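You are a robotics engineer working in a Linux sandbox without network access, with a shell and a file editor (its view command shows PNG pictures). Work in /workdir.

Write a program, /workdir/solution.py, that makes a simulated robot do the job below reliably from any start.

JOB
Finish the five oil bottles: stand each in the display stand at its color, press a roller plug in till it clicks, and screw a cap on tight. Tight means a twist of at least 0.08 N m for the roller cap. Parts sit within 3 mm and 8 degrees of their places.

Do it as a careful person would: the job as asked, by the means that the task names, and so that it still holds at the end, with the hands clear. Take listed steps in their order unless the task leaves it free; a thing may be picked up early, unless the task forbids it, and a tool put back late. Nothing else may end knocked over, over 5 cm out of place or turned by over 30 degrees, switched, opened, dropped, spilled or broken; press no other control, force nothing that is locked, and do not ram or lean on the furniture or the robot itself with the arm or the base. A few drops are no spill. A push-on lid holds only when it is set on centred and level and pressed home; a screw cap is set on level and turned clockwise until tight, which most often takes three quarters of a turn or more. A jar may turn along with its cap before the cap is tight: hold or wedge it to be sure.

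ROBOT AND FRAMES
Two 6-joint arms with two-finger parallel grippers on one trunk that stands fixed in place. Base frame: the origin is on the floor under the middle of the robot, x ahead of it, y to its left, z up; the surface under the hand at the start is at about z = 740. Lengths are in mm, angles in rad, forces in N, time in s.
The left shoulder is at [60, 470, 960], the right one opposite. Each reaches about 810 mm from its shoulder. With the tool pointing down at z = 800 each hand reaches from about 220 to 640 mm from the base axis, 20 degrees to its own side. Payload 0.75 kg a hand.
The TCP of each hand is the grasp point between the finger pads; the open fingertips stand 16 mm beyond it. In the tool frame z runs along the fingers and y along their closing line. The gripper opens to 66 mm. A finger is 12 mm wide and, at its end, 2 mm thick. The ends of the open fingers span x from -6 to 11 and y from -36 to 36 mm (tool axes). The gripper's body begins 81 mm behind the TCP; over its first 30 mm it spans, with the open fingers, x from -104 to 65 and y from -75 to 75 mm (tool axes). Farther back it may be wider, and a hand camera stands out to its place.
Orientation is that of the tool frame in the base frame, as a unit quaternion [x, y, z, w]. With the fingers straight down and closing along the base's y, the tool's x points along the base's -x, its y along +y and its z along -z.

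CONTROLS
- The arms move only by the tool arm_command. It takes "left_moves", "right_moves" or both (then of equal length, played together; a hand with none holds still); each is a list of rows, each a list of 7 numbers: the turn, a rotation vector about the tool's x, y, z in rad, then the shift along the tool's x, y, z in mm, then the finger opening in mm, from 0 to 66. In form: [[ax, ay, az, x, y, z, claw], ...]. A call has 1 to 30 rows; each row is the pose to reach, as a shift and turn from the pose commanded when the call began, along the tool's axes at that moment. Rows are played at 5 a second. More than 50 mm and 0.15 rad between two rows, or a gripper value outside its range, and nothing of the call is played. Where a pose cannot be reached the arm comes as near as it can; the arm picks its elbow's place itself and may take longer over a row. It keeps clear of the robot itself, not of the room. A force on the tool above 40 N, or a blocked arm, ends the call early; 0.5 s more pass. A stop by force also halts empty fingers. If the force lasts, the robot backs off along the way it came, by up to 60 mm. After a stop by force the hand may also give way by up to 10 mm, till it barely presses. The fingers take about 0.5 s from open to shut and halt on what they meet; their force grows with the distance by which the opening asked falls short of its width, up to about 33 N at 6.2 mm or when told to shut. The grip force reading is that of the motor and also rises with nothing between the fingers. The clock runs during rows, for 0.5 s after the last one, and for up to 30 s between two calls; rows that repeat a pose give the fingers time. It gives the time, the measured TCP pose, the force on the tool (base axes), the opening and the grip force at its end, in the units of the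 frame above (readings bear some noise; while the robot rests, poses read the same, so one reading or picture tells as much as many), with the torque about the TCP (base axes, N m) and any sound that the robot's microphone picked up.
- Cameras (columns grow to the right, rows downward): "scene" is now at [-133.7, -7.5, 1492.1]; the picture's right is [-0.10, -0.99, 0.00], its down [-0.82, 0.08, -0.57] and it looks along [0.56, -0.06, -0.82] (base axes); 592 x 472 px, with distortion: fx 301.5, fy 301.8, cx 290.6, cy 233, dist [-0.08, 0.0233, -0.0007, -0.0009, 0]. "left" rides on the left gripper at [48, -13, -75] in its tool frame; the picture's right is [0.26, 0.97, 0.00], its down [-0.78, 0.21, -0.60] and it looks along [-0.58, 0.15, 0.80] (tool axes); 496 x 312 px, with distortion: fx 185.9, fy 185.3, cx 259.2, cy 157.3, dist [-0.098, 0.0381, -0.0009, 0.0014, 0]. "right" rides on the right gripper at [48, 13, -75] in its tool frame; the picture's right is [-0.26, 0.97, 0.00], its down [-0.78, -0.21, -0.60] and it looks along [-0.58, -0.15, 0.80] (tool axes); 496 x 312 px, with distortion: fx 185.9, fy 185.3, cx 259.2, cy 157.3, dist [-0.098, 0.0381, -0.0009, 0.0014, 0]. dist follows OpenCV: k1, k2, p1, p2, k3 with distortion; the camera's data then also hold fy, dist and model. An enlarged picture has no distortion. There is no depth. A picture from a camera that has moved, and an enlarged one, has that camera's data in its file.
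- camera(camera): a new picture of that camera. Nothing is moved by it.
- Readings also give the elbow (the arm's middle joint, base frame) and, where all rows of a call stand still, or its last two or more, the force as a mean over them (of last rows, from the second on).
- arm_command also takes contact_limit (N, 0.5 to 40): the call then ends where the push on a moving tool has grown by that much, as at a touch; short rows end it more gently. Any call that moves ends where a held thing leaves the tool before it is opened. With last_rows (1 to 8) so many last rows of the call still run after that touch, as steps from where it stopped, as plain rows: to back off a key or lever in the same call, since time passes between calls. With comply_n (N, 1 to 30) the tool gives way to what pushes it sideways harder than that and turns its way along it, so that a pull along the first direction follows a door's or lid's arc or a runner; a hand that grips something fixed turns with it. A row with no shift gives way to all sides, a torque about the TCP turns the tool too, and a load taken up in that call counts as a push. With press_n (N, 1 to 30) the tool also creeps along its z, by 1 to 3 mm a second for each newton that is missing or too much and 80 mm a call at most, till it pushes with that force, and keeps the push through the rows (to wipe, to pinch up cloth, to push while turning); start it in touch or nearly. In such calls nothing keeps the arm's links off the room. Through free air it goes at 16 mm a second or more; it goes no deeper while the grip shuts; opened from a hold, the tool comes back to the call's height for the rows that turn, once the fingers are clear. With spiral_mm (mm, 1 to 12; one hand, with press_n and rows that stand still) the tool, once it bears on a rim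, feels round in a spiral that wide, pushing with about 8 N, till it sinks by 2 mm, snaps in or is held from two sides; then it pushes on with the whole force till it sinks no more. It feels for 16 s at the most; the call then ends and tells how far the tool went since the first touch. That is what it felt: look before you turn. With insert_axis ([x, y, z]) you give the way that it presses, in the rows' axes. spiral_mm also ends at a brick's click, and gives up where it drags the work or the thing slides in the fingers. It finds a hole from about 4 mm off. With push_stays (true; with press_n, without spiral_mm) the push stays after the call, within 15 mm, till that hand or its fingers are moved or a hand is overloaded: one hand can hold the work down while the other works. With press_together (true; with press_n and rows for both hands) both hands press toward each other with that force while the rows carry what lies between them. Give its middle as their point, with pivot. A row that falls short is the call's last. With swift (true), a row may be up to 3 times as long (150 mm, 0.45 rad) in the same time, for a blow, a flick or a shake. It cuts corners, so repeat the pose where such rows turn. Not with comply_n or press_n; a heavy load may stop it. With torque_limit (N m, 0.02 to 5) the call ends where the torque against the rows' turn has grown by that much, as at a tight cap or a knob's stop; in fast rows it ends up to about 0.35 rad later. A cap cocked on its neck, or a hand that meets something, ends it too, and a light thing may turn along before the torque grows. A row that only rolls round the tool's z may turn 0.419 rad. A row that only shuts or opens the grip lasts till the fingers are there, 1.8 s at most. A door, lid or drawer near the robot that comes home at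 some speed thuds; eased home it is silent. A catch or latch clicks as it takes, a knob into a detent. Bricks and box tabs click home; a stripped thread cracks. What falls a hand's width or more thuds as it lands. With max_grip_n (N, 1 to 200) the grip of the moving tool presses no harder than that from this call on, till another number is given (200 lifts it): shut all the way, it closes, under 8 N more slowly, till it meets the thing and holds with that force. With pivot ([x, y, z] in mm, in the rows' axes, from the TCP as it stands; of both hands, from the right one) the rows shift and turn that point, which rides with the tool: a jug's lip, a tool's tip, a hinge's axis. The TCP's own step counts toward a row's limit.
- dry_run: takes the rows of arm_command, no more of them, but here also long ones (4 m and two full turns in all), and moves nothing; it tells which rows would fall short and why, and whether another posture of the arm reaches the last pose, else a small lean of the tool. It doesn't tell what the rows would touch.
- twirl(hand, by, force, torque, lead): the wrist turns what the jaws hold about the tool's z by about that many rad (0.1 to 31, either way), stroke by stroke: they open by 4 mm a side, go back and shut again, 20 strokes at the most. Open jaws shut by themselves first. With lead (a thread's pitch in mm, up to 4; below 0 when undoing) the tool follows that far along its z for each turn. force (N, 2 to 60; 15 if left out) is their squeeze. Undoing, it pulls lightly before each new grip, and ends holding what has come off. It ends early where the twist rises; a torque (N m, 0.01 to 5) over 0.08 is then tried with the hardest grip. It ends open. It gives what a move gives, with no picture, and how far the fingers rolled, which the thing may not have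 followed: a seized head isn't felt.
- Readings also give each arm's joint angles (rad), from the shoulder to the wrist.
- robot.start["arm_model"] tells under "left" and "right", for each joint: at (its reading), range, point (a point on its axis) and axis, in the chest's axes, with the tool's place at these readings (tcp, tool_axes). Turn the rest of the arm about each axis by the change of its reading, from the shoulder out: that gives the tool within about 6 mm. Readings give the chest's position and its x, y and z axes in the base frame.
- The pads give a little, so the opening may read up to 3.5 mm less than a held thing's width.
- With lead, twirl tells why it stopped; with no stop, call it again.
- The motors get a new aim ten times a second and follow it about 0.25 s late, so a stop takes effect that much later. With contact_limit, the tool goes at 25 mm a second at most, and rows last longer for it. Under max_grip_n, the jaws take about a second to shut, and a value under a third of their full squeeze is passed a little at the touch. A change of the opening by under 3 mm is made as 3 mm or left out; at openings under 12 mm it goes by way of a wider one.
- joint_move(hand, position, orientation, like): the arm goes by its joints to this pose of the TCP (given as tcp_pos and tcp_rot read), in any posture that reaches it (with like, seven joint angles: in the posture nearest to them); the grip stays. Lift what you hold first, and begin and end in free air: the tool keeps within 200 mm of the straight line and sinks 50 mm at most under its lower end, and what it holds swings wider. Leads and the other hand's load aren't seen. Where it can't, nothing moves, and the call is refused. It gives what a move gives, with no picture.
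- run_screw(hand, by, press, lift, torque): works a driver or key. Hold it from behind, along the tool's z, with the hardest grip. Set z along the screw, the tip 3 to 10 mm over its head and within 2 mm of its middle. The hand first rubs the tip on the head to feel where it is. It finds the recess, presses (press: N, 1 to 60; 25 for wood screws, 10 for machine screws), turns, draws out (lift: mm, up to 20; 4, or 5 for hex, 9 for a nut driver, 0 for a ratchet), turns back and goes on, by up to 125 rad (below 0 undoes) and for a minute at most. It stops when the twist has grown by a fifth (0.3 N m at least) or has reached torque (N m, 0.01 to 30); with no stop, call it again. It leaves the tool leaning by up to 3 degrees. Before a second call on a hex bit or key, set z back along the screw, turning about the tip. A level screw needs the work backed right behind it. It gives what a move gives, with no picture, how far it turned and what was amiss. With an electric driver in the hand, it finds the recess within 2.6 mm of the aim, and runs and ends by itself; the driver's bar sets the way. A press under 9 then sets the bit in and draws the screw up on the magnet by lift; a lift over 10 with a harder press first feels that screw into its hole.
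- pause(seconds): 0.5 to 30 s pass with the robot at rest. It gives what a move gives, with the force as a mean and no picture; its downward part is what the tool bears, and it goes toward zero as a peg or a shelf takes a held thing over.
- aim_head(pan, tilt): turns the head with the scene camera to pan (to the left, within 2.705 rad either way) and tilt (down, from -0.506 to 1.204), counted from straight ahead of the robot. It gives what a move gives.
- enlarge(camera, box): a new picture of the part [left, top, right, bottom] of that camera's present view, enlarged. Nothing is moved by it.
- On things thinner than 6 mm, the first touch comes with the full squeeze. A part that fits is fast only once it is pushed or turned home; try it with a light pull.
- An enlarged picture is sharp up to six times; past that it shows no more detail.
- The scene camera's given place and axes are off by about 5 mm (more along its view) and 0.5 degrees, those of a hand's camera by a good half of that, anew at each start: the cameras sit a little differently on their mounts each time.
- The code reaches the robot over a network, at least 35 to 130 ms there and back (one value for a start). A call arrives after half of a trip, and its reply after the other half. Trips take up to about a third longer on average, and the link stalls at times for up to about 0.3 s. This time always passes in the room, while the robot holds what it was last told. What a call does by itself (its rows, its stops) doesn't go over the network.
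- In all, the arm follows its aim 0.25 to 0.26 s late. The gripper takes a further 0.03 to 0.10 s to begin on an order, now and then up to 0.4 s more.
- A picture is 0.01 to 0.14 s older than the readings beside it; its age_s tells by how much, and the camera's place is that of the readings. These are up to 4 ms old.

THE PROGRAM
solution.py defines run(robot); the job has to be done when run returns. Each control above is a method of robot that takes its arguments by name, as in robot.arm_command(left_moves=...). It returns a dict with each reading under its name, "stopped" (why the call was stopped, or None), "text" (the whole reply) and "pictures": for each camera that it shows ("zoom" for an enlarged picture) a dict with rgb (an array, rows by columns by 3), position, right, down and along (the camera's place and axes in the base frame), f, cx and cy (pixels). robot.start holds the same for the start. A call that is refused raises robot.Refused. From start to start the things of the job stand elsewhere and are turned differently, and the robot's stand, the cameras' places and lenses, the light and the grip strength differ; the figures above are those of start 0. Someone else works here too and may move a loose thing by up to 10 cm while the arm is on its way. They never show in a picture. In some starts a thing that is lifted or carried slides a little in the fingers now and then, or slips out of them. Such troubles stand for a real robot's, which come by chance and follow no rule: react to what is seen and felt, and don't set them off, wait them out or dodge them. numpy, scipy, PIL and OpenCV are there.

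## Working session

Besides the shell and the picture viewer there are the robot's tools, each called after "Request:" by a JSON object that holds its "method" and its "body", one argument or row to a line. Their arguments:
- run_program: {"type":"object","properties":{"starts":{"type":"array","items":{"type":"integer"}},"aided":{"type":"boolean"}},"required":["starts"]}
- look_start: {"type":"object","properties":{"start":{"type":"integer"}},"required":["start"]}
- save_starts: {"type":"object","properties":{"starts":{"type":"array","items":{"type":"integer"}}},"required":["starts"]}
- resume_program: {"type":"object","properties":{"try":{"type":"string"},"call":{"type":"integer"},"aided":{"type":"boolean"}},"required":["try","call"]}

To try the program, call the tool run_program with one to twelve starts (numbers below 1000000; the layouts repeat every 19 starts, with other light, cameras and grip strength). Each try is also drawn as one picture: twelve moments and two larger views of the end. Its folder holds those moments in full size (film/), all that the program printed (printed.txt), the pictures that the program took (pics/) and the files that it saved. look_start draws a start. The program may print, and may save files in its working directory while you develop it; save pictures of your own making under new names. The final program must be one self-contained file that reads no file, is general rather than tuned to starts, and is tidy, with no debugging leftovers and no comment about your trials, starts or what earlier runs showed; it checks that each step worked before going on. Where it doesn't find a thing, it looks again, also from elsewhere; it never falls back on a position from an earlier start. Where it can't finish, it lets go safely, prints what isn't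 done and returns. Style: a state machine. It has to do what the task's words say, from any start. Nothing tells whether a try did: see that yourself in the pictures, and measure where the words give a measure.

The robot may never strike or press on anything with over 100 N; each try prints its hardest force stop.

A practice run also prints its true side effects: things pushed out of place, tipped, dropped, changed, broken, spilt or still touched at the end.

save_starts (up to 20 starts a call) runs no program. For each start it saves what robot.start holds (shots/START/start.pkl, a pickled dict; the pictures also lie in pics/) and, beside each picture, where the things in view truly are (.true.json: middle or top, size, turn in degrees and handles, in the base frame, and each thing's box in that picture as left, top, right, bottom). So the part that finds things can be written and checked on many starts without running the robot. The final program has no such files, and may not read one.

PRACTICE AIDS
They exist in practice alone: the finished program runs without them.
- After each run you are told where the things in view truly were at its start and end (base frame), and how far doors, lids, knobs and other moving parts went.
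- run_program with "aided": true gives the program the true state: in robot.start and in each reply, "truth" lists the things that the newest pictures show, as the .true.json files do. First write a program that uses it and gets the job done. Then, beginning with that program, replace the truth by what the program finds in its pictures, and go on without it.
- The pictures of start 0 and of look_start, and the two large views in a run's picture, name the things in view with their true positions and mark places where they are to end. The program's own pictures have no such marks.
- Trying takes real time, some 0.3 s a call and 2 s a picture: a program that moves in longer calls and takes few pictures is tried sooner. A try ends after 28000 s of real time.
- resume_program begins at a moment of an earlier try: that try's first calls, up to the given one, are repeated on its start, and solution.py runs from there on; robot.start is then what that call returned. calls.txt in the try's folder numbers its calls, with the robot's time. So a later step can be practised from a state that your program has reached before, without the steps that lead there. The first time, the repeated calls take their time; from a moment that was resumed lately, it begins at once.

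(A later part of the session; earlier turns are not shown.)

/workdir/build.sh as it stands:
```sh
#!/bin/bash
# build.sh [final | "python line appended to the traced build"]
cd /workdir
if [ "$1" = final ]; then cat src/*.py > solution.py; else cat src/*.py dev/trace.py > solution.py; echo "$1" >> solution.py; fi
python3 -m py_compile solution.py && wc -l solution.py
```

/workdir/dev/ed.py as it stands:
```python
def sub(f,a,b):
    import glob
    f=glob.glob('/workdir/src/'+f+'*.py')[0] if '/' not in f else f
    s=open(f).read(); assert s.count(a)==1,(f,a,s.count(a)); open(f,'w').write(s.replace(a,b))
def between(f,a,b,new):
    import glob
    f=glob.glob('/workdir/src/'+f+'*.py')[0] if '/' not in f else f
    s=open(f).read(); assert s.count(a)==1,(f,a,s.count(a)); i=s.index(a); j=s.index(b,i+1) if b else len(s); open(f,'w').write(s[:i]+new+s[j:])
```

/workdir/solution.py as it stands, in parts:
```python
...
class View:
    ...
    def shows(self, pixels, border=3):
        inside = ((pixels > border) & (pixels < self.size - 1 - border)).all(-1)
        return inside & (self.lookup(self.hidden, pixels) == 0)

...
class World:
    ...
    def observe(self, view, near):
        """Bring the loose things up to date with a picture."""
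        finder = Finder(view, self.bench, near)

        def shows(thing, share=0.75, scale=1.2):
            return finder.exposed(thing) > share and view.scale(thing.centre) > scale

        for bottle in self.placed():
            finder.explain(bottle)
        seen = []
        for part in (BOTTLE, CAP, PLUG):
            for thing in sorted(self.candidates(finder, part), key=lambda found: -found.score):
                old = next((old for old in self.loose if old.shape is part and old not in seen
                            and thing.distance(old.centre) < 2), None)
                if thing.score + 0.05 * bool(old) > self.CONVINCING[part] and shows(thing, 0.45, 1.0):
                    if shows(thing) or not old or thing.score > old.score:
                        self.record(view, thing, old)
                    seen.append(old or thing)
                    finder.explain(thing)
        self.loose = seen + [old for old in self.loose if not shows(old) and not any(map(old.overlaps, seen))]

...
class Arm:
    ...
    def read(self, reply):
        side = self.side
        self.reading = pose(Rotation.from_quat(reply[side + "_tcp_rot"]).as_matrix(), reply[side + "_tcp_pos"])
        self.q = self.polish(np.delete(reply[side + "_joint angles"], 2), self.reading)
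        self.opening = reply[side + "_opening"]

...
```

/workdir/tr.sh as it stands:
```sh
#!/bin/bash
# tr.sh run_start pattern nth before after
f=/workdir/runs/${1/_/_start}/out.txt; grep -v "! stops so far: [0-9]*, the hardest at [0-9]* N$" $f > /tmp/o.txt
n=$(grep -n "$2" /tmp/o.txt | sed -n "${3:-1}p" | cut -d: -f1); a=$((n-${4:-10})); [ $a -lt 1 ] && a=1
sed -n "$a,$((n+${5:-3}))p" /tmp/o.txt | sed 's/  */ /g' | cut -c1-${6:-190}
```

```bash
cd /workdir && ./tr.sh 044_115 "TROUBLE" 1 12 14 220; cat src/60_plan.py
```

```text
 174 line [ 0.8 -1.2 4.3]
 176 line [-0.5 0.5 0.4]
 177 line [ 0.2 -0.6 1.8]
 178 CHECK t445 
 181 examine 0 stage 1 gap 0.0 bottle [ -0.4 0.6 791.0] t0 stand [481.0 -10.0 763.0] t0
 181 APPROACH t449 p 347,-333L-24 0.59 -> 2 right cost 0.3 lean 51 skew -0 open 26
 186 obs =p 348,-330L143 0.71;
 186 GRASP t464 p 348,-330L143 0.71 -> shelf p 492,-256L-90 0.00 right cost 1.7 lean 90 skew 0 open 25
 188 no locate
 189 fit grasp share 0.81/175 [-0.8 2.1] [-0.8 -0.3 0.7] err [0.2 0.5 0.6] tilt 93/93
 191 line [0.7 0.4 2.2]
 195 ! stopped in row 3 (right hand): the held thing left the tool; the commanded pose is now the measured one
 195 TROUBLE the right arm stopped in row 3 (right hand): the held thing left the tool; the commanded pose is now the measured one
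 195 RECOVER t487 
 199 follow [0.0 0.0 0.0] [ 0.0 0.0 -0.0]
 203 examine 2 stage 1 gap 0.0 bottle [ 0.5 -0.4 791.0] t0 stand [481.0 -10.0 763.0] t0
 203 SURVEY t510 
 205 follow [0.0 0.0 0.0] [-0.0 0.0 -0.0]
 206 obs
 207 obs =p 364,-52L-155 0.64;
 208 obs =c 430,-272S 0.95/1.7; =c 430,-222S 0.92/1.8; =c 420,-145L-94 0.73/0.4; =p 400,-198L-2 0.70; =p 321,-178L-111 0.67; =p 364,-52L-156 0.65; +p 394,-104L-20 0.53;
 209 obs =c 430,-272S 0.94/1.9; =c 430,-222S 0.94/1.9; +p 336,-343L139 0.68; =p 400,-198L-1 0.67; =p 321,-178L-112 0.64;
 210 obs
 211 obs
 212 obs =c 430,-222S 0.91/2.1; =c 522,-179L65 0.71/0.0; =c 420,-145L-95 0.70/0.3; +c 586,-238L-1 0.69/0.6; =p 365,-52L-155 0.71; =p 400,-198L-1 0.66; =p 390,-103L173 0.60;
 213 obs =c 430,-222S 0.93/2.3; =c 430,-272S 0.92/2.2; =c 522,-179L65 0.72/0.0; =c 586,-238L-1 0.69/1.2; =p 400,-198L-1 0.70;
 213 APPROACH t517 p 390,-103L173 0.60 -> 2 right cost 0.3 lean 61 skew 0 open 29


# ---------------------------------------------------------------- planning

SPIN_STEP = 10 * DEG
SPINS = np.array([pose(rotation) for rotation in turn(2, np.arange(36) * SPIN_STEP)])
LEANS = np.array([0, 12, 24, 32, 40, 46, 51, 56, 61, 66]) * DEG
OTHER_LEANS = np.array([78, 90, 105, 120, 130, -50, -62, -76, -90]) * DEG
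SKEWS = np.array([-25, 0, 25, 90, 155, 180, 205, 270]) * DEG
GAPS, GAP_COSTS = np.array([7.0, 4.5, 3.0, 1.7]), np.array([0.0, 0.04, 0.2, 0.7])
TOO_COSTLY = 15.0

Way = namedtuple("Way", "cost arm frame opening")
Move = namedtuple("Move", "cost thing place take shelf")


def side_grip(part, lean):
    """The tool's pose in a part's frame: leaning from its axis, with the camera toward its lower end."""
    height = part.hold + part.bite * abs(np.cos(lean)) + 5.5 * abs(np.sin(lean))
    return pose(facing(0, lean), height * UP) @ pose(None, part.bite * UP - FINGERTIP)


def all_grips(part):
    """Grips and their costs. Those in which a part can be fitted come first; the rest serve to lay it elsewhere."""
    grips = [(side_grip(part, lean), 0.0) for lean in np.r_[LEANS, OTHER_LEANS]]
    if part is not BOTTLE:
        for skew, aside in grid(SKEWS, (-2.5, 0, 2.5)):
            across = pose(facing(0, np.pi / 2) @ turn(2, skew), part.mark * UP)
            grips.append((across @ pose(None, [aside, 0, part.bite] - FINGERTIP),
                          0.1 + 0.8 * abs(np.sin(skew)) + 0.1 * abs(aside)))
    return map(np.array, zip(*grips))


class Ways:
    """What it costs each arm to be at a thing, for each grip and each turn about the thing's axis."""

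    def __init__(self, world, arms, thing, grips, lift=True):
        self.arms = arms
        self.frames = thing.frame @ SPINS @ grips[:, None]
        self.cost = np.full((len(arms),) + self.frames.shape[:2], np.inf)
        self.spans = np.zeros(self.frames.shape[:2] + (2,))
        usable = (abs(self.frames[..., 2, 1]) < 0.45) & (self.frames[..., 2, 2] < -0.3)
        rise = (SAFE_HEIGHT - apply(thing.frame, thing.shape.skin)[:, 2].min()) * UP
        for cost, arm in zip(self.cost, arms):
            cost[usable] = np.max([arm.kin.strain(*arm.cal.postures(shifted(self.frames[usable], shift)))
                                   for shift in (0, rise * lift)], 0)
        usable = self.cost.min(0) < TOO_COSTLY
        frames = self.frames[usable]

        def crowding(points, easy, hard, pardon):
            points = points @ np.swapaxes(frames[:, :3, :3], 1, 2) + frames[:, None, :3, 3]
            free = np.minimum(world.clearance(points, thing), world.bench.above_floor(points + pardon * UP))
            return penalty(free.min(-1), easy, hard)

        across = frames[:, :3, 1] @ apply(thing.frame, thing.shape.skin).T + inv(frames)[:, 1, 3:]
        spans = np.array([across.max(1), -across.min(1)])
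        opened = FINGER + (spans[:, None] + GAPS[:, None])[..., None, None] * [0, 1, 0]
        fingers = np.array([crowding(finger * [1, side, 1], 4, 1, 3.5) for finger, side in zip(opened, (1, -1))])
        fingers += GAP_COSTS[:, None]
        if thing.upright:
            fingers[:] = fingers.mean(0)
        self.spans[usable] = (spans + GAPS[fingers.argmin(1)]).T
        self.cost[:, usable] += (fingers.min(1).sum(0) + crowding(HAND, 16, 7, 0)
                                 + 4 * frames[:, 2, 1] ** 2 + 0.25 * (1 + frames[:, 2, 2]))
        for cost, arm in zip(self.cost, arms):
            for snag in arm.snags:
                apart = self.frames - snag
                cost += (norm(apart[..., :3, :3], axis=(2, 3)) < 0.5) & (norm(apart[..., :2, 3], axis=2) < 20)
            for index in zip(*np.nonzero((cost < TOO_COSTLY) & (ROBOT_PLATE.distance(self.frames[..., :3, 3]) < 70))):
                cost[index] += penalty(arm.plate_room(self.frames[index], self.spans[index].sum() + 6), 7, 2)

    def best(self, arm=0, grip=0):
        spin = self.cost[arm, grip].argmin()
        first, second = self.spans[grip, spin]
        frame = self.frames[grip, spin] @ pose(None, [0, (first - second) / 2, 0])
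        return Way(self.cost[arm, grip, spin], self.arms[arm], frame, first + second)


class Planner:
    def __init__(self, world, arms):
        self.world, self.arms = world, arms

    def remoteness(self, place):
        """Far holes are served first, since a hand must lean over the nearer ones to reach them."""
        return min(norm(self.world.bench.holes()[place.index] - arm.kin.shoulder) for arm in self.arms)

    def change(self, preferred):
        """The cost of changing arms."""
        return np.array([[0.15 * (arm is not preferred)] for arm in self.arms])

    def shelves(self, part):
        """Poses on free spots of the board in which a part can be put down for a new grip."""
        spots = apply(self.world.bench.board, grid(np.arange(-100, 101, 20), np.arange(-280, 281, 20), [0]))
        crowding = penalty(self.world.clearance(spots + 8 * UP), 60, 30)
        left, right = (((norm(spots - arm.kin.shoulder, axis=1) - 500) / 200) ** 2 for arm in self.arms)
        for index in {np.argmin(crowding + stretch) for stretch in (left, right, np.maximum(left, right))}:
            if part is not PLUG:
                yield Thing(part, pose(None, spots[index]))
            for yaw in np.arange(0, 360, 30) * DEG:
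                yield Thing(part, lying(part, spots[index] + part.width / 2 * UP, yaw))

    def move(self, pairs, preferred):
        """The cheapest move for one of the (thing, place) pairs: to its place, or to a shelf on the way."""
        part = pairs[0][0].shape
        grips, risks = all_grips(part)
        fitting = np.r_[penalty(LEANS, 34 * DEG, 14 * DEG) + penalty(LEANS, 52 * DEG, 68 * DEG),
                        np.full(len(grips) - len(LEANS), np.inf)]

        def ways(thing):
            return Ways(self.world, self.arms, thing, grips)

        takes = {thing: ways(thing) for thing, _ in pairs}
        places = {place for _, place in pairs}
        fits = {place: ways(self.world.seated(place, part)).cost.min(2) + fitting for place in places}

        def option(thing, place, shelf, onward):
            cost = takes[thing].cost.min(2) + risks + onward + self.change(preferred)
            take = takes[thing].best(*np.unravel_index(cost.argmin(), cost.shape))
            return Move(cost.min() + self.world.distrust(thing), thing, place, take, shelf)

        moves = [option(thing, place, None, fits[place]) for thing, place in pairs]
        if min(move.cost for move in moves) > 1.2:
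            for shelf in self.shelves(part):
                there = ways(shelf).cost.min(2)
                moves += [option(thing, place, shelf, there + 1 + (there + fits[place]).min())
                          for thing, place in pairs]
        return min(moves, key=lambda move: move.cost - self.remoteness(move.place) / 50)

    def put(self, arm, goals):
        """The best of some goals for what an arm holds, and the way to be there."""
        grip = inv(arm.load.frame)[None]
        options = [(goal, Ways(self.world, [arm], goal, grip).best()) for goal in goals]
        return min(options, key=lambda pair: pair[1].cost)

    def sweep(self, thing, steps, preferred):
        """The way to grip a seated thing that lets the hand go clockwise round it, and by what angle."""
        grips = np.array([side_grip(thing.shape, lean) for lean in LEANS])
        ways = Ways(self.world, self.arms, thing, grips, lift=False)
        worst = np.maximum.accumulate([np.roll(ways.cost, k, 2) for k in range(max(steps) + 1)])
        cost = np.array([worst[count] + self.change(preferred)[..., None] + 6 / (count + 1) for count in steps])
        index, arm, grip, spin = np.unravel_index(cost.argmin(), cost.shape)
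        opening = ways.spans[grip, spin - np.arange(steps[index] + 1)].sum(1).min()
        return Way(cost.min(), self.arms[arm], ways.frames[grip, spin], opening), steps[index] * SPIN_STEP
```

```bash
cd /workdir && cp -r src old/src_044 && python3 - <<'E'
exec(open('/workdir/dev/ed.py').read())
sub('48','''                if thing.score + 0.05 * bool(old) > self.CONVINCING[part] and shows(thing, 0.45, 1.0):
''','''                convincing = thing.score + 0.05 * bool(old) > self.CONVINCING[part]
                if convincing and shows(thing, 0.45, 1.0) and not any(map(thing.overlaps, seen)):
''')
E
./build.sh final && awk 'length>120' solution.py | wc -l && grep -nE "open\(|pickle|truth|aided|savefig|imwrite|TODO|debug|start [0-9]" solution.py; head -40 solution.py; cp solution.py old/final_045.py
```

```text
1879 solution.py
0
"""Finish five roller bottles: stand them at their colours, plug them, cap them.

Lengths are in mm, angles in rad, poses are 4 x 4 matrices in the base frame.
"""
from collections import namedtuple
from contextlib import suppress

import cv2
import numpy as np
from scipy.linalg import block_diag
from scipy.spatial.transform import Rotation

UP = np.array([0.0, 0.0, 1.0])
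DEG = np.pi / 180
inv = np.linalg.inv
norm = np.linalg.norm


# ---------------------------------------------------------------- geometry

def pose(rotation=None, position=None):
    out = np.eye(4)
    if rotation is not None:
        out[:3, :3] = rotation
    if position is not None:
        out[:3, 3] = position
    return out


def to_pose(twist):
    return pose(tilt(twist[:3]), twist[3:6])


def to_twist(frame):
    return np.r_[Rotation.from_matrix(frame[:3, :3]).as_rotvec(), frame[:3, 3]]


def shifted(frame, shift):
    out = frame.copy()
    out[..., :3, 3] += shift
```

Request:
{"method": "run_program", "body": {
  "starts": [210,211,212,213,214,215,216,217,218,219,220,221]
}}

```text
start 210: the program ran to its end; ended at 1823 s after 732 calls; force stops 0; side effects: none; picture: runs/045_start210/film.png
truly, at the start (base frame, mm): lavender blend bottle middle [308.0, 154.0, 783.0], turned 16.0 degrees; mint blend bottle middle [405.0, 263.0, 783.0], turned 121.0 degrees; rose blend bottle middle [380.0, 6.0, 783.0], turned -163.0 degrees; lemon blend bottle middle [331.0, 240.0, 783.0], turned -94.0 degrees; juniper blend bottle middle [410.0, 189.0, 783.0], turned 103.0 degrees; roller plug middle [370.0, -64.0, 756.0], turned -65.0 degrees; roller cap middle [426.0, -158.0, 759.0], turned -6.0 degrees; roller plug middle [397.0, -116.0, 756.0], turned -97.0 degrees; roller cap middle [437.0, -235.0, 765.0], turned 0.0 degrees; roller plug middle [327.0, -191.0, 756.0], turned -21.0 degrees; roller cap middle [437.0, -285.0, 765.0], turned 0.0 degrees; roller plug middle [406.0, -210.0, 756.0], turned 88.0 degrees; roller cap middle [529.0, -192.0, 759.0], turned -27.0 degrees; roller plug middle [352.0, -345.0, 747.0], turned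 -125.0 degrees; roller cap middle [594.0, -251.0, 750.0], turned 88.0 degrees; bottling board middle [437.0, -10.0, 752.0], turned -90.0 degrees
truly, at the end (base frame, mm): lavender blend bottle middle [492.0, 79.0, 791.0], turned -55.0 degrees; mint blend bottle middle [488.0, 32.0, 791.0], turned -67.0 degrees; rose blend bottle middle [483.0, -15.0, 791.0], turned 47.0 degrees; lemon blend bottle middle [479.0, -62.0, 791.0], turned -71.0 degrees; juniper blend bottle middle [474.0, -109.0, 791.0], turned 0.0 degrees; roller cap middle [479.0, -62.0, 829.0], turned -15.0 degrees; roller cap middle [483.0, -15.0, 829.0], turned -13.0 degrees; roller plug middle [474.0, -109.0, 830.0], turned 89.0 degrees; roller cap middle [488.0, 32.0, 829.0], turned -125.0 degrees; roller cap middle [492.0, 79.0, 829.0], turned 44.0 degrees; roller cap middle [474.0, -109.0, 829.0], turned 51.0 degrees
check: the stand is not where it was
check: the stand is not where it was
All five bottles stand at their colours, plugged and capped.

start 211: the program ran to its end; ended at 1900 s after 777 calls; force stops 0; side effects: none; picture: runs/045_start211/film.png
truly, at the start (base frame, mm): lavender blend bottle middle [348.0, 19.0, 783.0], turned 5.0 degrees; mint blend bottle middle [230.0, 207.0, 774.0], turned -147.0 degrees; rose blend bottle middle [269.0, -32.0, 783.0], turned 52.0 degrees; lemon blend bottle middle [212.0, 155.0, 750.0], turned 82.0 degrees; juniper blend bottle middle [235.0, 93.0, 774.0], turned 151.0 degrees; roller plug middle [309.0, -163.0, 756.0], turned 20.0 degrees; roller cap middle [366.0, -227.0, 759.0], turned 8.0 degrees; roller plug middle [333.0, -230.0, 756.0], turned -76.0 degrees; roller cap middle [412.0, -348.0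, 759.0], turned -77.0 degrees; roller plug middle [253.0, -315.0, 756.0], turned -39.0 degrees; roller cap middle [387.0, -385.0, 765.0], turned 0.0 degrees; roller plug middle [216.0, -361.0, 747.0], turned -135.0 degrees; roller cap middle [462.0, -263.0, 759.0], turned 123.0 degrees; roller plug middle [253.0, -409.0, 756.0], turned -5.0 degrees; roller cap middle [457.0, -335.0, 765.0], turned 0.0 degrees; display stand middle [432.0, -110.0, 763.0], turned -90.0 degrees
truly, at the end (base frame, mm): lavender blend bottle middle [438.0, -13.0, 791.0], turned -47.0 degrees; mint blend bottle middle [437.0, -61.0, 791.0], turned -20.0 degrees; rose blend bottle middle [435.0, -108.0, 791.0], turned -170.0 degrees; lemon blend bottle middle [434.0, -155.0, 791.0], turned -47.0 degrees; juniper blend bottle middle [433.0, -202.0, 791.0], turned 49.0 degrees; roller cap middle [435.0, -108.0, 829.0], turned 58.0 degrees; roller cap middle [433.0, -202.0, 829.0], turned 40.0 degrees; roller cap middle [438.0, -13.0, 829.0], turned -171.0 degrees; roller cap middle [434.0, -155.0, 829.0], turned 13.0 degrees; roller cap middle [437.0, -61.0, 829.0], turned 19.0 degrees
check: the stand is not where it was
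All five bottles stand at their colours, plugged and capped.

start 212: the program ran to its end; ended at 1786 s after 717 calls; force stops 0; side effects: none; picture: runs/045_start212/film.png
truly, at the start (base frame, mm): lavender blend bottle middle [265.0, 96.0, 783.0], turned 128.0 degrees; mint blend bottle middle [321.0, 305.0, 774.0], turned -165.0 degrees; rose blend bottle middle [251.0, 17.0, 783.0], turned 2.0 degrees; lemon blend bottle middle [273.0, 150.0, 783.0], turned 38.0 degrees; juniper blend bottle middle [317.0, 119.0, 787.0], turned 36.0 degrees; roller plug middle [340.0, -135.0, 756.0], turned 173.0 degrees; roller cap middle [366.0, -221.0, 759.0], turned 177.0 degrees; roller plug middle [271.0, -178.0, 756.0], turned -36.0 degrees; roller cap middle [387.0, -285.0, 765.0], turned 0.0 degrees; roller plug middle [302.0, -240.0, 765.0], turned 0.0 degrees; roller cap middle [374.0, -322.0, 759.0], turned 22.0 degrees; roller cap middle [455.0, -221.0, 759.0], turned -177.0 degrees; roller plug middle [302.0, -330.0, 765.0], turned 0.0 degrees; roller cap middle [511.0, -277.0, 759.0], turned -30.0 degrees; display stand middle [432.0, -60.0, 763.0], turned -90.0 degrees; bottling board middle [387.0, -60.0, 752.0], turned -90.0 degrees
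truly, at the end (base frame, mm): lavender blend bottle middle [433.0, 38.0, 791.0], turned -63.0 degrees; mint blend bottle middle [433.0, -9.0, 791.0], turned 138.0 degrees; rose blend bottle middle [432.0, -56.0, 791.0], turned 36.0 degrees; lemon blend bottle middle [432.0, -103.0, 791.0], turned -73.0 degrees; juniper blend bottle middle [431.0, -151.0, 791.0], turned -59.0 degrees; roller cap middle [431.0, -151.0, 829.0], turned 56.0 degrees; roller cap middle [433.0, -9.0, 829.0], turned 12.0 degrees; roller cap middle [433.0, 38.0, 829.0], turned -21.0 degrees; roller cap middle [432.0, -103.0, 829.0], turned 20.0 degrees; roller cap middle [432.0, -56.0, 829.0], turned -25.0 degrees
check: the stand is not where it was
grasp: the fingers missed the cap
All five bottles stand at their colours, plugged and capped.

start 213: the program ran to its end; ended at 1901 s after 811 calls; force stops 0; side effects: none; picture: runs/045_start213/film.png
truly, at the start (base frame, mm): lavender blend bottle middle [228.0, 36.0, 783.0], turned -177.0 degrees; mint blend bottle middle [253.0, 245.0, 750.0], turned -179.0 degrees; rose blend bottle middle [235.0, -29.0, 783.0], turned -35.0 degrees; lemon blend bottle middle [312.0, 117.0, 783.0], turned 106.0 degrees; juniper blend bottle middle [200.0, 100.0, 783.0], turned 15.0 degrees; roller plug middle [224.0, -180.0, 756.0], turned -18.0 degrees; roller cap middle [337.0, -285.0, 765.0], turned 0.0 degrees; roller plug middle [313.0, -239.0, 756.0], turned 88.0 degrees; roller cap middle [337.0, -335.0, 765.0], turned 0.0 degrees; roller cap middle [337.0, -385.0, 765.0], turned 0.0 degrees; roller plug middle [287.0, -367.0, 756.0], turned -146.0 degrees; roller cap middle [450.0, -250.0, 759.0], turned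 155.0 degrees; roller plug middle [242.0, -462.0, 747.0], turned 8.0 degrees; roller cap middle [494.0, -333.0, 751.0], turned 86.0 degrees; display stand middle [382.0, -110.0, 763.0], turned -90.0 degrees; bottling board middle [337.0, -110.0, 752.0], turned -90.0 degrees
truly, at the end (base frame, mm): lavender blend bottle middle [392.0, -3.0, 791.0], turned -63.0 degrees; mint blend bottle middle [385.0, -49.0, 791.0], turned -22.0 degrees; rose blend bottle middle [379.0, -96.0, 791.0], turned 111.0 degrees; lemon blend bottle middle [372.0, -142.0, 791.0], turned 99.0 degrees; juniper blend bottle middle [365.0, -188.0, 791.0], turned -67.0 degrees; roller cap middle [392.0, -2.0, 829.0], turned -176.0 degrees; roller cap middle [385.0, -49.0, 829.0], turned -149.0 degrees; roller cap middle [379.0, -96.0, 829.0], turned 20.0 degrees; roller cap middle [372.0, -142.0, 829.0], turned 148.0 degrees; roller cap middle [365.0, -188.0, 829.0], turned 58.0 degrees
check: the stand is not where it was
All five bottles stand at their colours, plugged and capped.

start 214: the program ran to its end; ended at 1854 s after 768 calls; force stops 0; side effects: none; picture: runs/045_start214/film.png
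truly, at the start (base frame, mm): lavender blend bottle middle [219.0, 2.0, 774.0], turned -140.0 degrees; mint blend bottle middle [318.0, 179.0, 774.0], turned 138.0 degrees; rose blend bottle middle [286.0, -127.0, 783.0], turned 116.0 degrees; lemon blend bottle middle [230.0, 80.0, 774.0], turned 90.0 degrees; juniper blend bottle middle [269.0, 27.0, 783.0], turned -121.0 degrees; roller plug middle [279.0, -216.0, 756.0], turned -81.0 degrees; roller cap middle [342.0, -344.0, 759.0], turned 134.0 degrees; roller plug middle [229.0, -235.0, 747.0], turned 174.0 degrees; roller cap middle [348.0, -399.0, 759.0], turned -72.0 degrees; roller cap middle [363.0, -445.0, 759.0], turned -56.0 degrees; roller plug middle [266.0, -365.0, 756.0], turned 135.0 degrees; roller cap middle [427.0, -330.0, 759.0], turned -22.0 degrees; roller plug middle [268.0, -464.0, 756.0], turned -35.0 degrees; roller cap middle [517.0, -368.0, 759.0], turned 155.0 degrees; bottling board middle [387.0, -160.0, 752.0], turned -90.0 degrees; display stand middle [432.0, -160.0, 763.0], turned -90.0 degrees
truly, at the end (base frame, mm): lavender blend bottle middle [437.0, -61.0, 791.0], turned 53.0 degrees; mint blend bottle middle [438.0, -109.0, 791.0], turned 3.0 degrees; rose blend bottle middle [438.0, -156.0, 791.0], turned 118.0 degrees; lemon blend bottle middle [438.0, -203.0, 791.0], turned 0.0 degrees; juniper blend bottle middle [439.0, -250.0, 791.0], turned 170.0 degrees; roller plug middle [437.0, -61.0, 830.0], turned 90.0 degrees; roller cap middle [438.0, -203.0, 829.0], turned 59.0 degrees; roller cap middle [439.0, -250.0, 829.0], turned 129.0 degrees; roller cap middle [438.0, -109.0, 829.0], turned 58.0 degrees; roller plug middle [438.0, -156.0, 830.0], turned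 168.0 degrees; roller cap middle [437.0, -61.0, 829.0], turned 62.0 degrees; roller plug middle [438.0, -109.0, 830.0], turned 77.0 degrees; roller cap middle [438.0, -156.0, 829.0], turned 46.0 degrees
grasp: the right arm fell short of its aim
All five bottles stand at their colours, plugged and capped.

start 215: the program ran to its end; ended at 1792 s after 729 calls; force stops 0; side effects: none; picture: runs/045_start215/film.png
truly, at the start (base frame, mm): lavender blend bottle middle [303.0, 108.0, 774.0], turned 14.0 degrees; mint blend bottle middle [328.0, 215.0, 774.0], turned -102.0 degrees; rose blend bottle middle [432.0, 33.0, 783.0], turned -138.0 degrees; lemon blend bottle middle [372.0, 193.0, 783.0], turned 92.0 degrees; juniper blend bottle middle [368.0, 141.0, 783.0], turned -93.0 degrees; roller plug middle [333.0, -85.0, 747.0], turned 42.0 degrees; roller cap middle [487.0, -185.0, 765.0], turned 0.0 degrees; roller plug middle [454.0, -116.0, 756.0], turned -6.0 degrees; roller cap middle [472.0, -258.0, 759.0], turned 150.0 degrees; roller plug middle [356.0, -192.0, 756.0], turned 53.0 degrees; roller cap middle [481.0, -360.0, 750.0], turned -64.0 degrees; roller plug middle [431.0, -226.0, 756.0], turned -46.0 degrees; roller cap middle [600.0, -193.0, 759.0], turned -132.0 degrees; roller plug middle [370.0, -348.0, 747.0], turned 10.0 degrees; roller cap middle [542.0, -305.0, 759.0], turned 145.0 degrees; bottling board middle [487.0, -10.0, 752.0], turned -90.0 degrees
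truly, at the end (base frame, mm): lavender blend bottle middle [530.0, 86.0, 791.0], turned 120.0 degrees; mint blend bottle middle [529.0, 39.0, 791.0], turned 111.0 degrees; rose blend bottle middle [528.0, -9.0, 791.0], turned 94.0 degrees; lemon blend bottle middle [527.0, -56.0, 791.0], turned -46.0 degrees; juniper blend bottle middle [525.0, -103.0, 791.0], turned 177.0 degrees; roller cap middle [528.0, -9.0, 829.0], turned -1.0 degrees; roller cap middle [527.0, -56.0, 829.0], turned 52.0 degrees; roller cap middle [529.0, 39.0, 829.0], turned 64.0 degrees; roller plug middle [525.0, -103.0, 830.0], turned 84.0 degrees; roller cap middle [525.0, -103.0, 829.0], turned 51.0 degrees; roller cap middle [530.0, 86.0, 829.0], turned 39.0 degrees
All five bottles stand at their colours, plugged and capped.

start 216: the program ran to its end; ended at 1786 s after 735 calls; force stops 0; side effects: none; picture: runs/045_start216/film.png
truly, at the start (base frame, mm): lavender blend bottle middle [329.0, 29.0, 783.0], turned -143.0 degrees; mint blend bottle middle [332.0, 206.0, 783.0], turned 156.0 degrees; rose blend bottle middle [308.0, -59.0, 783.0], turned -33.0 degrees; lemon blend bottle middle [259.0, 116.0, 750.0], turned 90.0 degrees; juniper blend bottle middle [367.0, 69.0, 787.0], turned 36.0 degrees; roller plug middle [311.0, -150.0, 756.0], turned -94.0 degrees; roller cap middle [406.0, -235.0, 759.0], turned 23.0 degrees; roller plug middle [308.0, -253.0, 756.0], turned -151.0 degrees; roller cap middle [390.0, -361.0, 759.0], turned 12.0 degrees; roller plug middle [352.0, -290.0, 765.0], turned 0.0 degrees; roller cap middle [391.0, -409.0, 759.0], turned -151.0 degrees; roller plug middle [329.0, -393.0, 756.0], turned -5.0 degrees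; roller cap middle [472.0, -285.0, 759.0], turned 112.0 degrees; roller plug middle [349.0, -445.0, 747.0], turned 174.0 degrees; roller cap middle [468.0, -338.0, 759.0], turned -53.0 degrees; bottling board middle [437.0, -110.0, 752.0], turned -90.0 degrees
truly, at the end (base frame, mm): lavender blend bottle middle [488.0, -12.0, 791.0], turned 180.0 degrees; mint blend bottle middle [486.0, -59.0, 791.0], turned 163.0 degrees; rose blend bottle middle [484.0, -106.0, 791.0], turned -70.0 degrees; lemon blend bottle middle [482.0, -153.0, 791.0], turned 8.0 degrees; juniper blend bottle middle [480.0, -200.0, 791.0], turned -39.0 degrees; roller cap middle [488.0, -12.0, 829.0], turned 33.0 degrees; roller cap middle [486.0, -59.0, 829.0], turned -42.0 degrees; roller cap middle [482.0, -153.0, 829.0], turned 128.0 degrees; roller cap middle [480.0, -200.0, 829.0], turned 117.0 degrees; roller cap middle [484.0, -106.0, 829.0], turned 33.0 degrees
check: the stand is not where it was
check: the stand is not where it was
All five bottles stand at their colours, plugged and capped.

start 217: the program ran to its end; ended at 2763 s after 1134 calls; force stops 0; side effects: none; picture: runs/045_start217/film.png
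truly, at the start (base frame, mm): lavender blend bottle middle [369.0, 2.0, 783.0], turned -84.0 degrees; mint blend bottle middle [373.0, 178.0, 783.0], turned -92.0 degrees; rose blend bottle middle [331.0, -23.0, 774.0], turned 147.0 degrees; lemon blend bottle middle [355.0, 114.0, 783.0], turned -4.0 degrees; juniper blend bottle middle [302.0, 77.0, 750.0], turned -90.0 degrees; roller plug middle [402.0, -200.0, 765.0], turned 0.0 degrees; roller cap middle [479.0, -262.0, 759.0], turned 154.0 degrees; roller plug middle [335.0, -239.0, 747.0], turned -7.0 degrees; roller cap middle [434.0, -326.0, 759.0], turned -179.0 degrees; roller plug middle [402.0, -290.0, 765.0], turned 0.0 degrees; roller cap middle [493.0, -458.0, 750.0], turned 6.0 degrees; roller plug middle [356.0, -353.0, 756.0], turned -126.0 degrees; roller cap middle [557.0, -285.0, 765.0], turned 0.0 degrees; roller plug middle [318.0, -374.0, 747.0], turned -176.0 degrees; roller cap middle [517.0, -324.0, 759.0], turned -83.0 degrees; bottling board middle [487.0, -110.0, 752.0], turned -90.0 degrees
truly, at the end (base frame, mm): lavender blend bottle middle [537.0, -18.0, 791.0], turned 166.0 degrees; mint blend bottle middle [536.0, -65.0, 791.0], turned 140.0 degrees; rose blend bottle middle [535.0, -112.0, 791.0], turned 72.0 degrees; lemon blend bottle middle [535.0, -160.0, 791.0], turned -108.0 degrees; juniper blend bottle middle [534.0, -206.0, 791.0], turned 92.0 degrees; roller plug middle [537.0, -18.0, 830.0], turned 150.0 degrees; roller cap middle [535.0, -160.0, 829.0], turned 39.0 degrees; roller cap middle [434.0, -326.0, 759.0], turned -179.0 degrees; roller plug middle [536.0, -65.0, 830.0], turned 153.0 degrees; roller cap middle [536.0, -65.0, 829.0], turned 33.0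 degrees; roller plug middle [516.0, -188.0, 784.0], turned 169.0 degrees; roller cap middle [537.0, -18.0, 829.0], turned -19.0 degrees; roller cap middle [535.0, -112.0, 829.0], turned -37.0 degrees
carry: the plug does not sit in the fingers as expected
Not done: place 1 has no plug

start 218: the program ran to its end; ended at 1681 s after 682 calls; force stops 0; side effects: none; picture: runs/045_start218/film.png
truly, at the start (base frame, mm): lavender blend bottle middle [278.0, 39.0, 783.0], turned 19.0 degrees; mint blend bottle middle [256.0, 272.0, 774.0], turned 37.0 degrees; rose blend bottle middle [285.0, -22.0, 783.0], turned -77.0 degrees; lemon blend bottle middle [256.0, 169.0, 783.0], turned 100.0 degrees; juniper blend bottle middle [350.0, 113.0, 783.0], turned 134.0 degrees; roller plug middle [323.0, -125.0, 756.0], turned -147.0 degrees; roller cap middle [386.0, -208.0, 759.0], turned 179.0 degrees; roller plug middle [351.0, -188.0, 756.0], turned 31.0 degrees; roller cap middle [414.0, -270.0, 759.0], turned 98.0 degrees; roller plug middle [302.0, -240.0, 765.0], turned 0.0 degrees; roller cap middle [371.0, -367.0, 759.0], turned 109.0 degrees; roller plug middle [302.0, -285.0, 765.0], turned 0.0 degrees; roller cap middle [520.0, -194.0, 759.0], turned -53.0 degrees; roller plug middle [267.0, -354.0, 756.0], turned -108.0 degrees; roller cap middle [512.0, -312.0, 759.0], turned -177.0 degrees; bottling board middle [387.0, -60.0, 752.0], turned -90.0 degrees
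truly, at the end (base frame, mm): lavender blend bottle middle [434.0, 38.0, 791.0], turned 1.0 degrees; mint blend bottle middle [434.0, -9.0, 791.0], turned 179.0 degrees; rose blend bottle middle [433.0, -56.0, 791.0], turned -41.0 degrees; lemon blend bottle middle [432.0, -103.0, 791.0], turned -37.0 degrees; juniper blend bottle middle [432.0, -150.0, 791.0], turned 33.0 degrees; roller cap middle [432.0, -150.0, 829.0], turned 81.0 degrees; roller cap middle [433.0, -56.0, 829.0], turned 44.0 degrees; roller cap middle [434.0, -9.0, 829.0], turned 25.0 degrees; roller cap middle [432.0, -103.0, 829.0], turned 43.0 degrees; roller cap middle [434.0, 38.0, 829.0], turned 51.0 degrees
All five bottles stand at their colours, plugged and capped.

start 219: the program ran to its end; ended at 1773 s after 696 calls; force stops 0; side effects: none; picture: runs/045_start219/film.png
truly, at the start (base frame, mm): lavender blend bottle middle [367.0, 121.0, 787.0], turned 0.0 degrees; mint blend bottle middle [317.0, 354.0, 750.0], turned 176.0 degrees; rose blend bottle middle [258.0, 19.0, 750.0], turned 91.0 degrees; lemon blend bottle middle [327.0, 253.0, 783.0], turned -9.0 degrees; juniper blend bottle middle [303.0, 215.0, 783.0], turned 100.0 degrees; roller plug middle [328.0, -30.0, 756.0], turned -87.0 degrees; roller cap middle [397.0, -195.0, 759.0], turned -14.0 degrees; roller plug middle [324.0, -76.0, 756.0], turned 146.0 degrees; roller cap middle [402.0, -248.0, 759.0], turned -9.0 degrees; roller plug middle [301.0, -190.0, 756.0], turned 158.0 degrees; roller cap middle [415.0, -304.0, 759.0], turned 95.0 degrees; roller plug middle [352.0, -235.0, 765.0], turned 0.0 degrees; roller cap middle [574.0, -179.0, 759.0], turned -179.0 degrees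; roller plug middle [352.0, -280.0, 765.0], turned 0.0 degrees; roller cap middle [552.0, -255.0, 759.0], turned -92.0 degrees; bottling board middle [437.0, -10.0, 752.0], turned -90.0 degrees
truly, at the end (base frame, mm): lavender blend bottle middle [480.0, 83.0, 791.0], turned 65.0 degrees; mint blend bottle middle [480.0, 36.0, 791.0], turned -17.0 degrees; rose blend bottle middle [481.0, -11.0, 791.0], turned 162.0 degrees; lemon blend bottle middle [481.0, -59.0, 791.0], turned 140.0 degrees; juniper blend bottle middle [481.0, -106.0, 791.0], turned -66.0 degrees; roller cap middle [481.0, -59.0, 829.0], turned -2.0 degrees; roller cap middle [481.0, -11.0, 829.0], turned -6.0 degrees; roller cap middle [480.0, 36.0, 829.0], turned -16.0 degrees; roller cap middle [481.0, -106.0, 829.0], turned 24.0 degrees; roller cap middle [480.0, 83.0, 829.0], turned 2.0 degrees
All five bottles stand at their colours, plugged and capped.

start 220: the program ran to its end; ended at 2085 s after 863 calls; force stops 0; side effects: none; picture: runs/045_start220/film.png
truly, at the start (base frame, mm): lavender blend bottle middle [306.0, 99.0, 750.0], turned -92.0 degrees; mint blend bottle middle [418.0, 294.0, 774.0], turned -15.0 degrees; rose blend bottle middle [356.0, 6.0, 783.0], turned 145.0 degrees; lemon blend bottle middle [372.0, 195.0, 783.0], turned -65.0 degrees; juniper blend bottle middle [417.0, 119.0, 787.0], turned 36.0 degrees; roller plug middle [315.0, -157.0, 747.0], turned 135.0 degrees; roller cap middle [464.0, -195.0, 759.0], turned 38.0 degrees; roller plug middle [362.0, -219.0, 756.0], turned 127.0 degrees; roller cap middle [487.0, -285.0, 765.0], turned 0.0 degrees; roller plug middle [402.0, -240.0, 765.0], turned 0.0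 degrees; roller cap middle [487.0, -335.0, 765.0], turned 0.0 degrees; roller plug middle [370.0, -260.0, 756.0], turned -82.0 degrees; roller cap middle [557.0, -235.0, 765.0], turned 0.0 degrees; roller plug middle [349.0, -302.0, 756.0], turned 177.0 degrees; roller cap middle [604.0, -286.0, 759.0], turned 97.0 degrees; bottling board middle [487.0, -60.0, 752.0], turned -90.0 degrees
truly, at the end (base frame, mm): lavender blend bottle middle [530.0, 33.0, 791.0], turned 68.0 degrees; mint blend bottle middle [530.0, -14.0, 791.0], turned -67.0 degrees; rose blend bottle middle [529.0, -61.0, 791.0], turned 132.0 degrees; lemon blend bottle middle [529.0, -108.0, 791.0], turned -30.0 degrees; juniper blend bottle middle [529.0, -155.0, 791.0], turned -13.0 degrees; roller cap middle [530.0, 33.0, 829.0], turned 32.0 degrees; roller cap middle [530.0, -14.0, 829.0], turned -131.0 degrees; roller cap middle [529.0, -61.0, 829.0], turned 5.0 degrees; roller cap middle [529.0, -155.0, 829.0], turned -170.0 degrees; roller cap middle [529.0, -108.0, 829.0], turned -21.0 degrees
insert: the plug has tipped between the fingers
no bottle within reach is left for place 2
All five bottles stand at their colours, plugged and capped.

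start 221: the program ran to its end; ended at 1904 s after 829 calls; force stops 0; side effects: none; picture: runs/045_start221/film.png
truly, at the start (base frame, mm): lavender blend bottle middle [386.0, -65.0, 783.0], turned -128.0 degrees; mint blend bottle middle [372.0, 199.0, 750.0], turned 179.0 degrees; rose blend bottle middle [384.0, -106.0, 783.0], turned 21.0 degrees; lemon blend bottle middle [371.0, 121.0, 783.0], turned 63.0 degrees; juniper blend bottle middle [451.0, -11.0, 783.0], turned 175.0 degrees; roller plug middle [369.0, -216.0, 756.0], turned 14.0 degrees; roller cap middle [500.0, -313.0, 759.0], turned 36.0 degrees; roller plug middle [324.0, -299.0, 747.0], turned -126.0 degrees; roller cap middle [510.0, -378.0, 759.0], turned 100.0 degrees; roller plug middle [425.0, -318.0, 756.0], turned -8.0 degrees; roller cap middle [495.0, -420.0, 759.0], turned -27.0 degrees; roller plug middle [430.0, -380.0, 756.0], turned 146.0 degrees; roller cap middle [596.0, -311.0, 759.0], turned 55.0 degrees; roller plug middle [431.0, -412.0, 756.0], turned -136.0 degrees; roller cap middle [599.0, -374.0, 759.0], turned -66.0 degrees; bottling board middle [487.0, -160.0, 752.0], turned -90.0 degrees
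truly, at the end (base frame, mm): lavender blend bottle middle [532.0, -63.0, 791.0], turned 120.0 degrees; mint blend bottle middle [533.0, -110.0, 791.0], turned -86.0 degrees; rose blend bottle middle [534.0, -157.0, 791.0], turned -32.0 degrees; lemon blend bottle middle [535.0, -204.0, 791.0], turned 60.0 degrees; juniper blend bottle middle [537.0, -251.0, 791.0], turned 168.0 degrees; roller plug middle [533.0, -110.0, 830.0], turned -37.0 degrees; roller cap middle [532.0, -63.0, 829.0], turned 54.0 degrees; roller plug middle [532.0, -63.0, 830.0], turned -166.0 degrees; roller cap middle [534.0, -157.0, 829.0], turned 4.0 degrees; roller cap middle [533.0, -110.0, 829.0], turned -8.0 degrees; roller cap middle [537.0, -251.0, 829.0], turned 124.0 degrees; roller cap middle [535.0, -204.0, 829.0], turned 158.0 degrees
insert: the plug has tipped between the fingers
All five bottles stand at their colours, plugged and capped.
```

View /workdir/runs/045_start217/film.png

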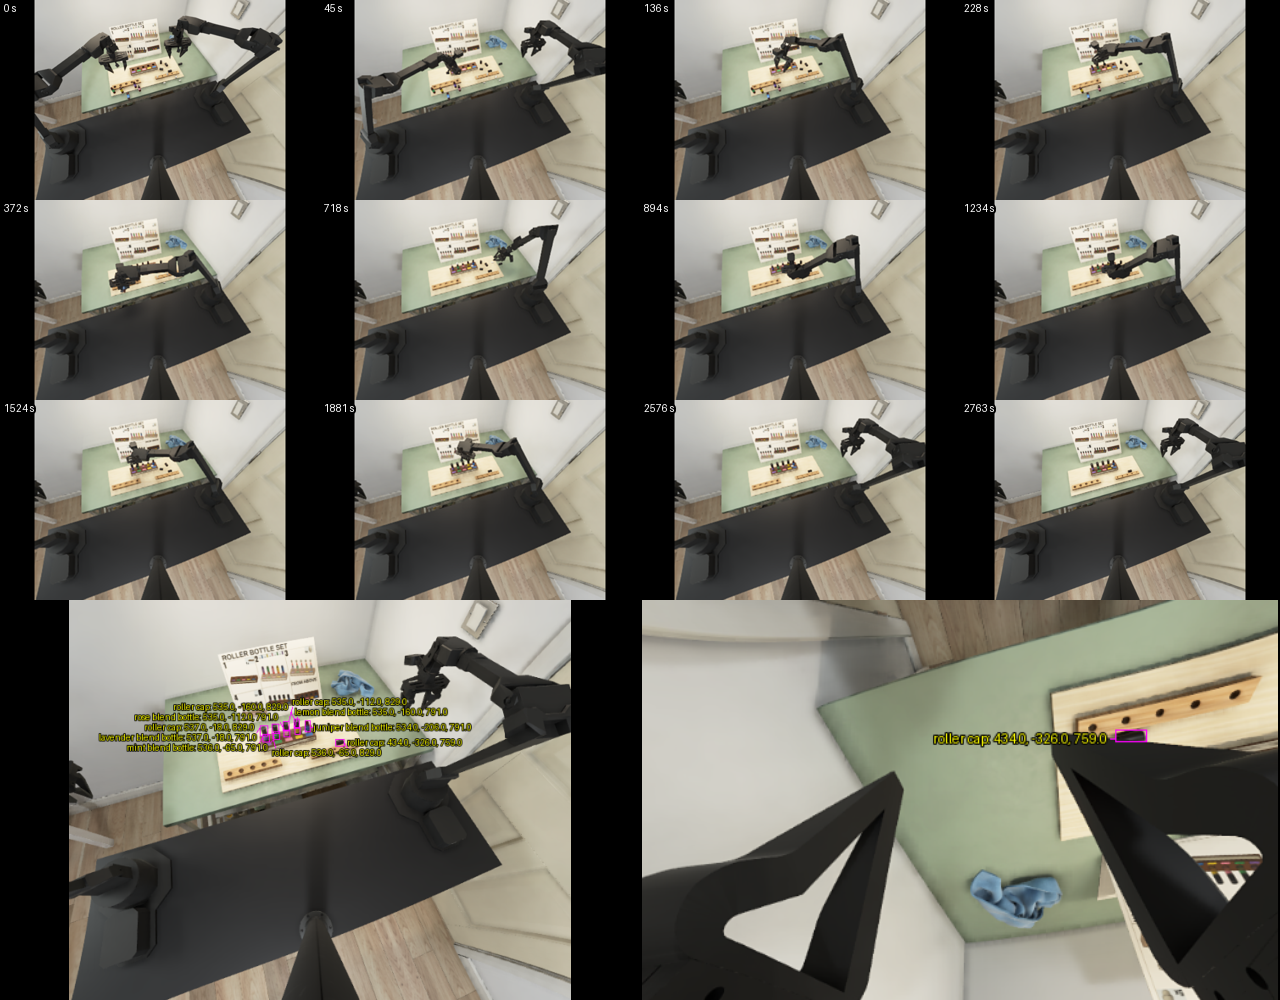

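```bash
cd /workdir && cat dev/t_files.py && ls runs/045_start217 && ls runs/045_start217/pics | wc -l && head -5 runs/045_start217/calls.txt && grep -c . runs/045_start217/calls.txt; df -h . | tail -1
```

```text
import cv2,numpy as np,sys,glob
d='runs/'+sys.argv[1].replace('_','_start')+'/pics/'; ims=[]
for n in sys.argv[2:]:
    im=cv2.resize(cv2.imread(glob.glob(d+'%03d_*.png'%int(n))[0]),(380,240),interpolation=cv2.INTER_AREA)
    cv2.putText(im,n,(3,16),0,.55,(0,0,0),3); cv2.putText(im,n,(3,16),0,.55,(0,255,255),1); ims.append(im)
c=min(4,len(ims))
while len(ims)%c: ims.append(ims[0]*0)
cv2.imwrite('pics/show.png',np.vstack([np.hstack(ims[i:i+c]) for i in range(0,len(ims),c)]))
calls.txt
film
film.png
pics
printed.txt
solution.py
1220
1 0.1 s camera
2 0.2 s camera
3 0.4 s camera
4 1.2 s joint_move
5 7.9 s arm_command
1134
/dev/vda        252G  8.7G   73G  11% /
```

```bash
cd /workdir && ls runs/045_start217/pics | grep png | tr '\n' ' ' | sed 's/\.png//g; s/_zoom/z/g; s/_right/R/g; s/_left/L/g; s/_scene/S/g' | cut -c1-2200; echo; grep -n aim_head runs/045_start217/calls.txt | head -20; cat runs/045_start217/pics/150_*.json | head -40 | tr -d '\n '
```

```text
000L 000R 000S 001S 002L 003R 011S 012z 016L 019L 022L 024L 027L 029L 032L 038R 040R 043R 045R 048R 050R 053R 056z 057z 058z 060z 061z 063z 064z 066z 067z 072R 073z 076R 077z 084z 086z 087R 095R 096z 098R 099z 1000z 1001z 1002z 1003z 1004z 1005z 1006z 1007z 1010R 1011z 1012z 1014R 1015z 1017R 1018z 1020R 1021z 1023R 1024z 1026R 1027z 1029z 102R 1030z 1031z 1032z 1033z 1034z 1035z 1036z 1037z 103z 1040R 1041z 1042z 1045z 1046z 1047z 1048z 1049z 1050z 1051z 1052z 1053z 1057R 1058z 1059z 1062z 1063z 1064z 1065z 1066z 1067z 1068z 1069z 1070z 1073R 1074z 1075z 1078z 1079z 1080z 1081z 1082z 1083z 1084z 1085z 1086z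 1089R 1090z 1091z 1094z 1095z 1096z 1097z 1098z 1099z 1100z 1101z 1102z 1105R 1106z 1107z 1110z 1111z 1112z 1113z 1115z 1116z 1117z 1118z 1119z 1122R 1123z 1124z 1127z 1128z 1129z 1130z 1131z 1132z 1133z 1134z 1135z 1138R 1139z 113z 1140z 1143z 1144z 1145z 1146z 1147z 1148z 1149z 1150z 1151z 1154R 1155z 1156z 1159z 115z 1160z 1161z 1162z 1163z 1164z 1165z 1166z 1167z 116R 1170R 1171z 1172z 1175z 1176z 1178z 1179z 1180z 1181z 1182z 1183z 1184z 1187R 1188z 1189z 1191R 1192z 1194R 1195z 1197R 1198z 1200R 1201z 1203R 1204z 125R 126z 128R 129z 133R 134z 140z 142z 143R 151R 152z 154R 155z 157R 158z 164z 166z 167R 174R 175z 177z 178z 180z 181z 182z 183z 184z 185z 186z 190R 191z 193R 194z 208R 209z 211R 212z 218z 221z 222R 229R 230z 232R 233z 237R 238z 244z 246z 247R 248z 261R 262z 265R 266z 269R 270z 276z 279z 280R 281z 294R 295z 297R 298z 300R 301z 307z 309z 310R 311z 321R 322z 325R 326z 328R 329z 335z 338z 339R 340z 352z 356R 357z 359R 360z 363R 364z 375R 376z 379R 380z 386z 396z 399R 400z 402z 403z 404z 405z 406z 407z 408z 409z 410z 412R 413z 416R 417z 422z 424z 425R 426z 436R 437z 440R 441z 442z 445z 446z 447z 448z 449z 450z 451z 452z 453z 457R 458z 459z 462z 463z 464z 465z 466z 467z 468z 469z 470z 473R 474z 475z 479z 480z 481z 482z 483z 484z 485z 486z 487z 490R 491z 492z 495z 496z 497z 499z 500z 501z 502z 503z 504z 507R 508z 509z 512z 513z 514z 515z 516z 517z 518z 519z 520z 524R 525z 526z 529z 530z 531z 532z 533z 534z 535z 536z 537z 541R 542z 543z 546z 547z 548z 549z 550z 551z 552z 553z 554z 557R 558z 559z 562z 563z 564z 565z 567z 568z 569z 570z 571z 574R 575z
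cat: 'runs/045_start217/pics/150_*.json': No such file or directory
```

```bash
cd /workdir && python3 dev/t_files.py 045_217 357 360 364 375 376 379 380 386 396 399 400 405 413 417 422 437 && sed -n 335,375p runs/045_start217/calls.txt | tr '\n' ';'
```

```text
335 721.5 s arm_command;336 722.8 s arm_command;337 724.4 s arm_command;338 725.9 s arm_command;339 728.9 s arm_command;340 729.1 s enlarge;341 730.5 s arm_command;342 731.4 s joint_move;343 735.3 s arm_command;344 737.1 s arm_command;345 739.0 s arm_command;346 740.8 s arm_command;347 744.6 s arm_command;348 746.7 s arm_command;349 752.2 s arm_command;350 752.3 s enlarge;351 762.8 s arm_command;352 762.9 s camera;353 763.1 s enlarge;354 768.6 s arm_command;355 768.7 s enlarge;356 773.1 s enlarge;357 774.2 s enlarge;358 775.5 s enlarge;359 778.1 s enlarge;360 780.3 s enlarge;361 781.4 s enlarge;362 783.8 s enlarge;363 787.7 s enlarge;364 796.8 s arm_command;365 797.0 s camera;366 797.2 s enlarge;367 804.5 s arm_command;368 804.6 s camera;369 805.0 s enlarge;370 807.8 s arm_command;371 809.7 s arm_command;372 811.1 s arm_command;373 814.2 s arm_command;374 814.3 s enlarge;375 820.9 s arm_command;
```

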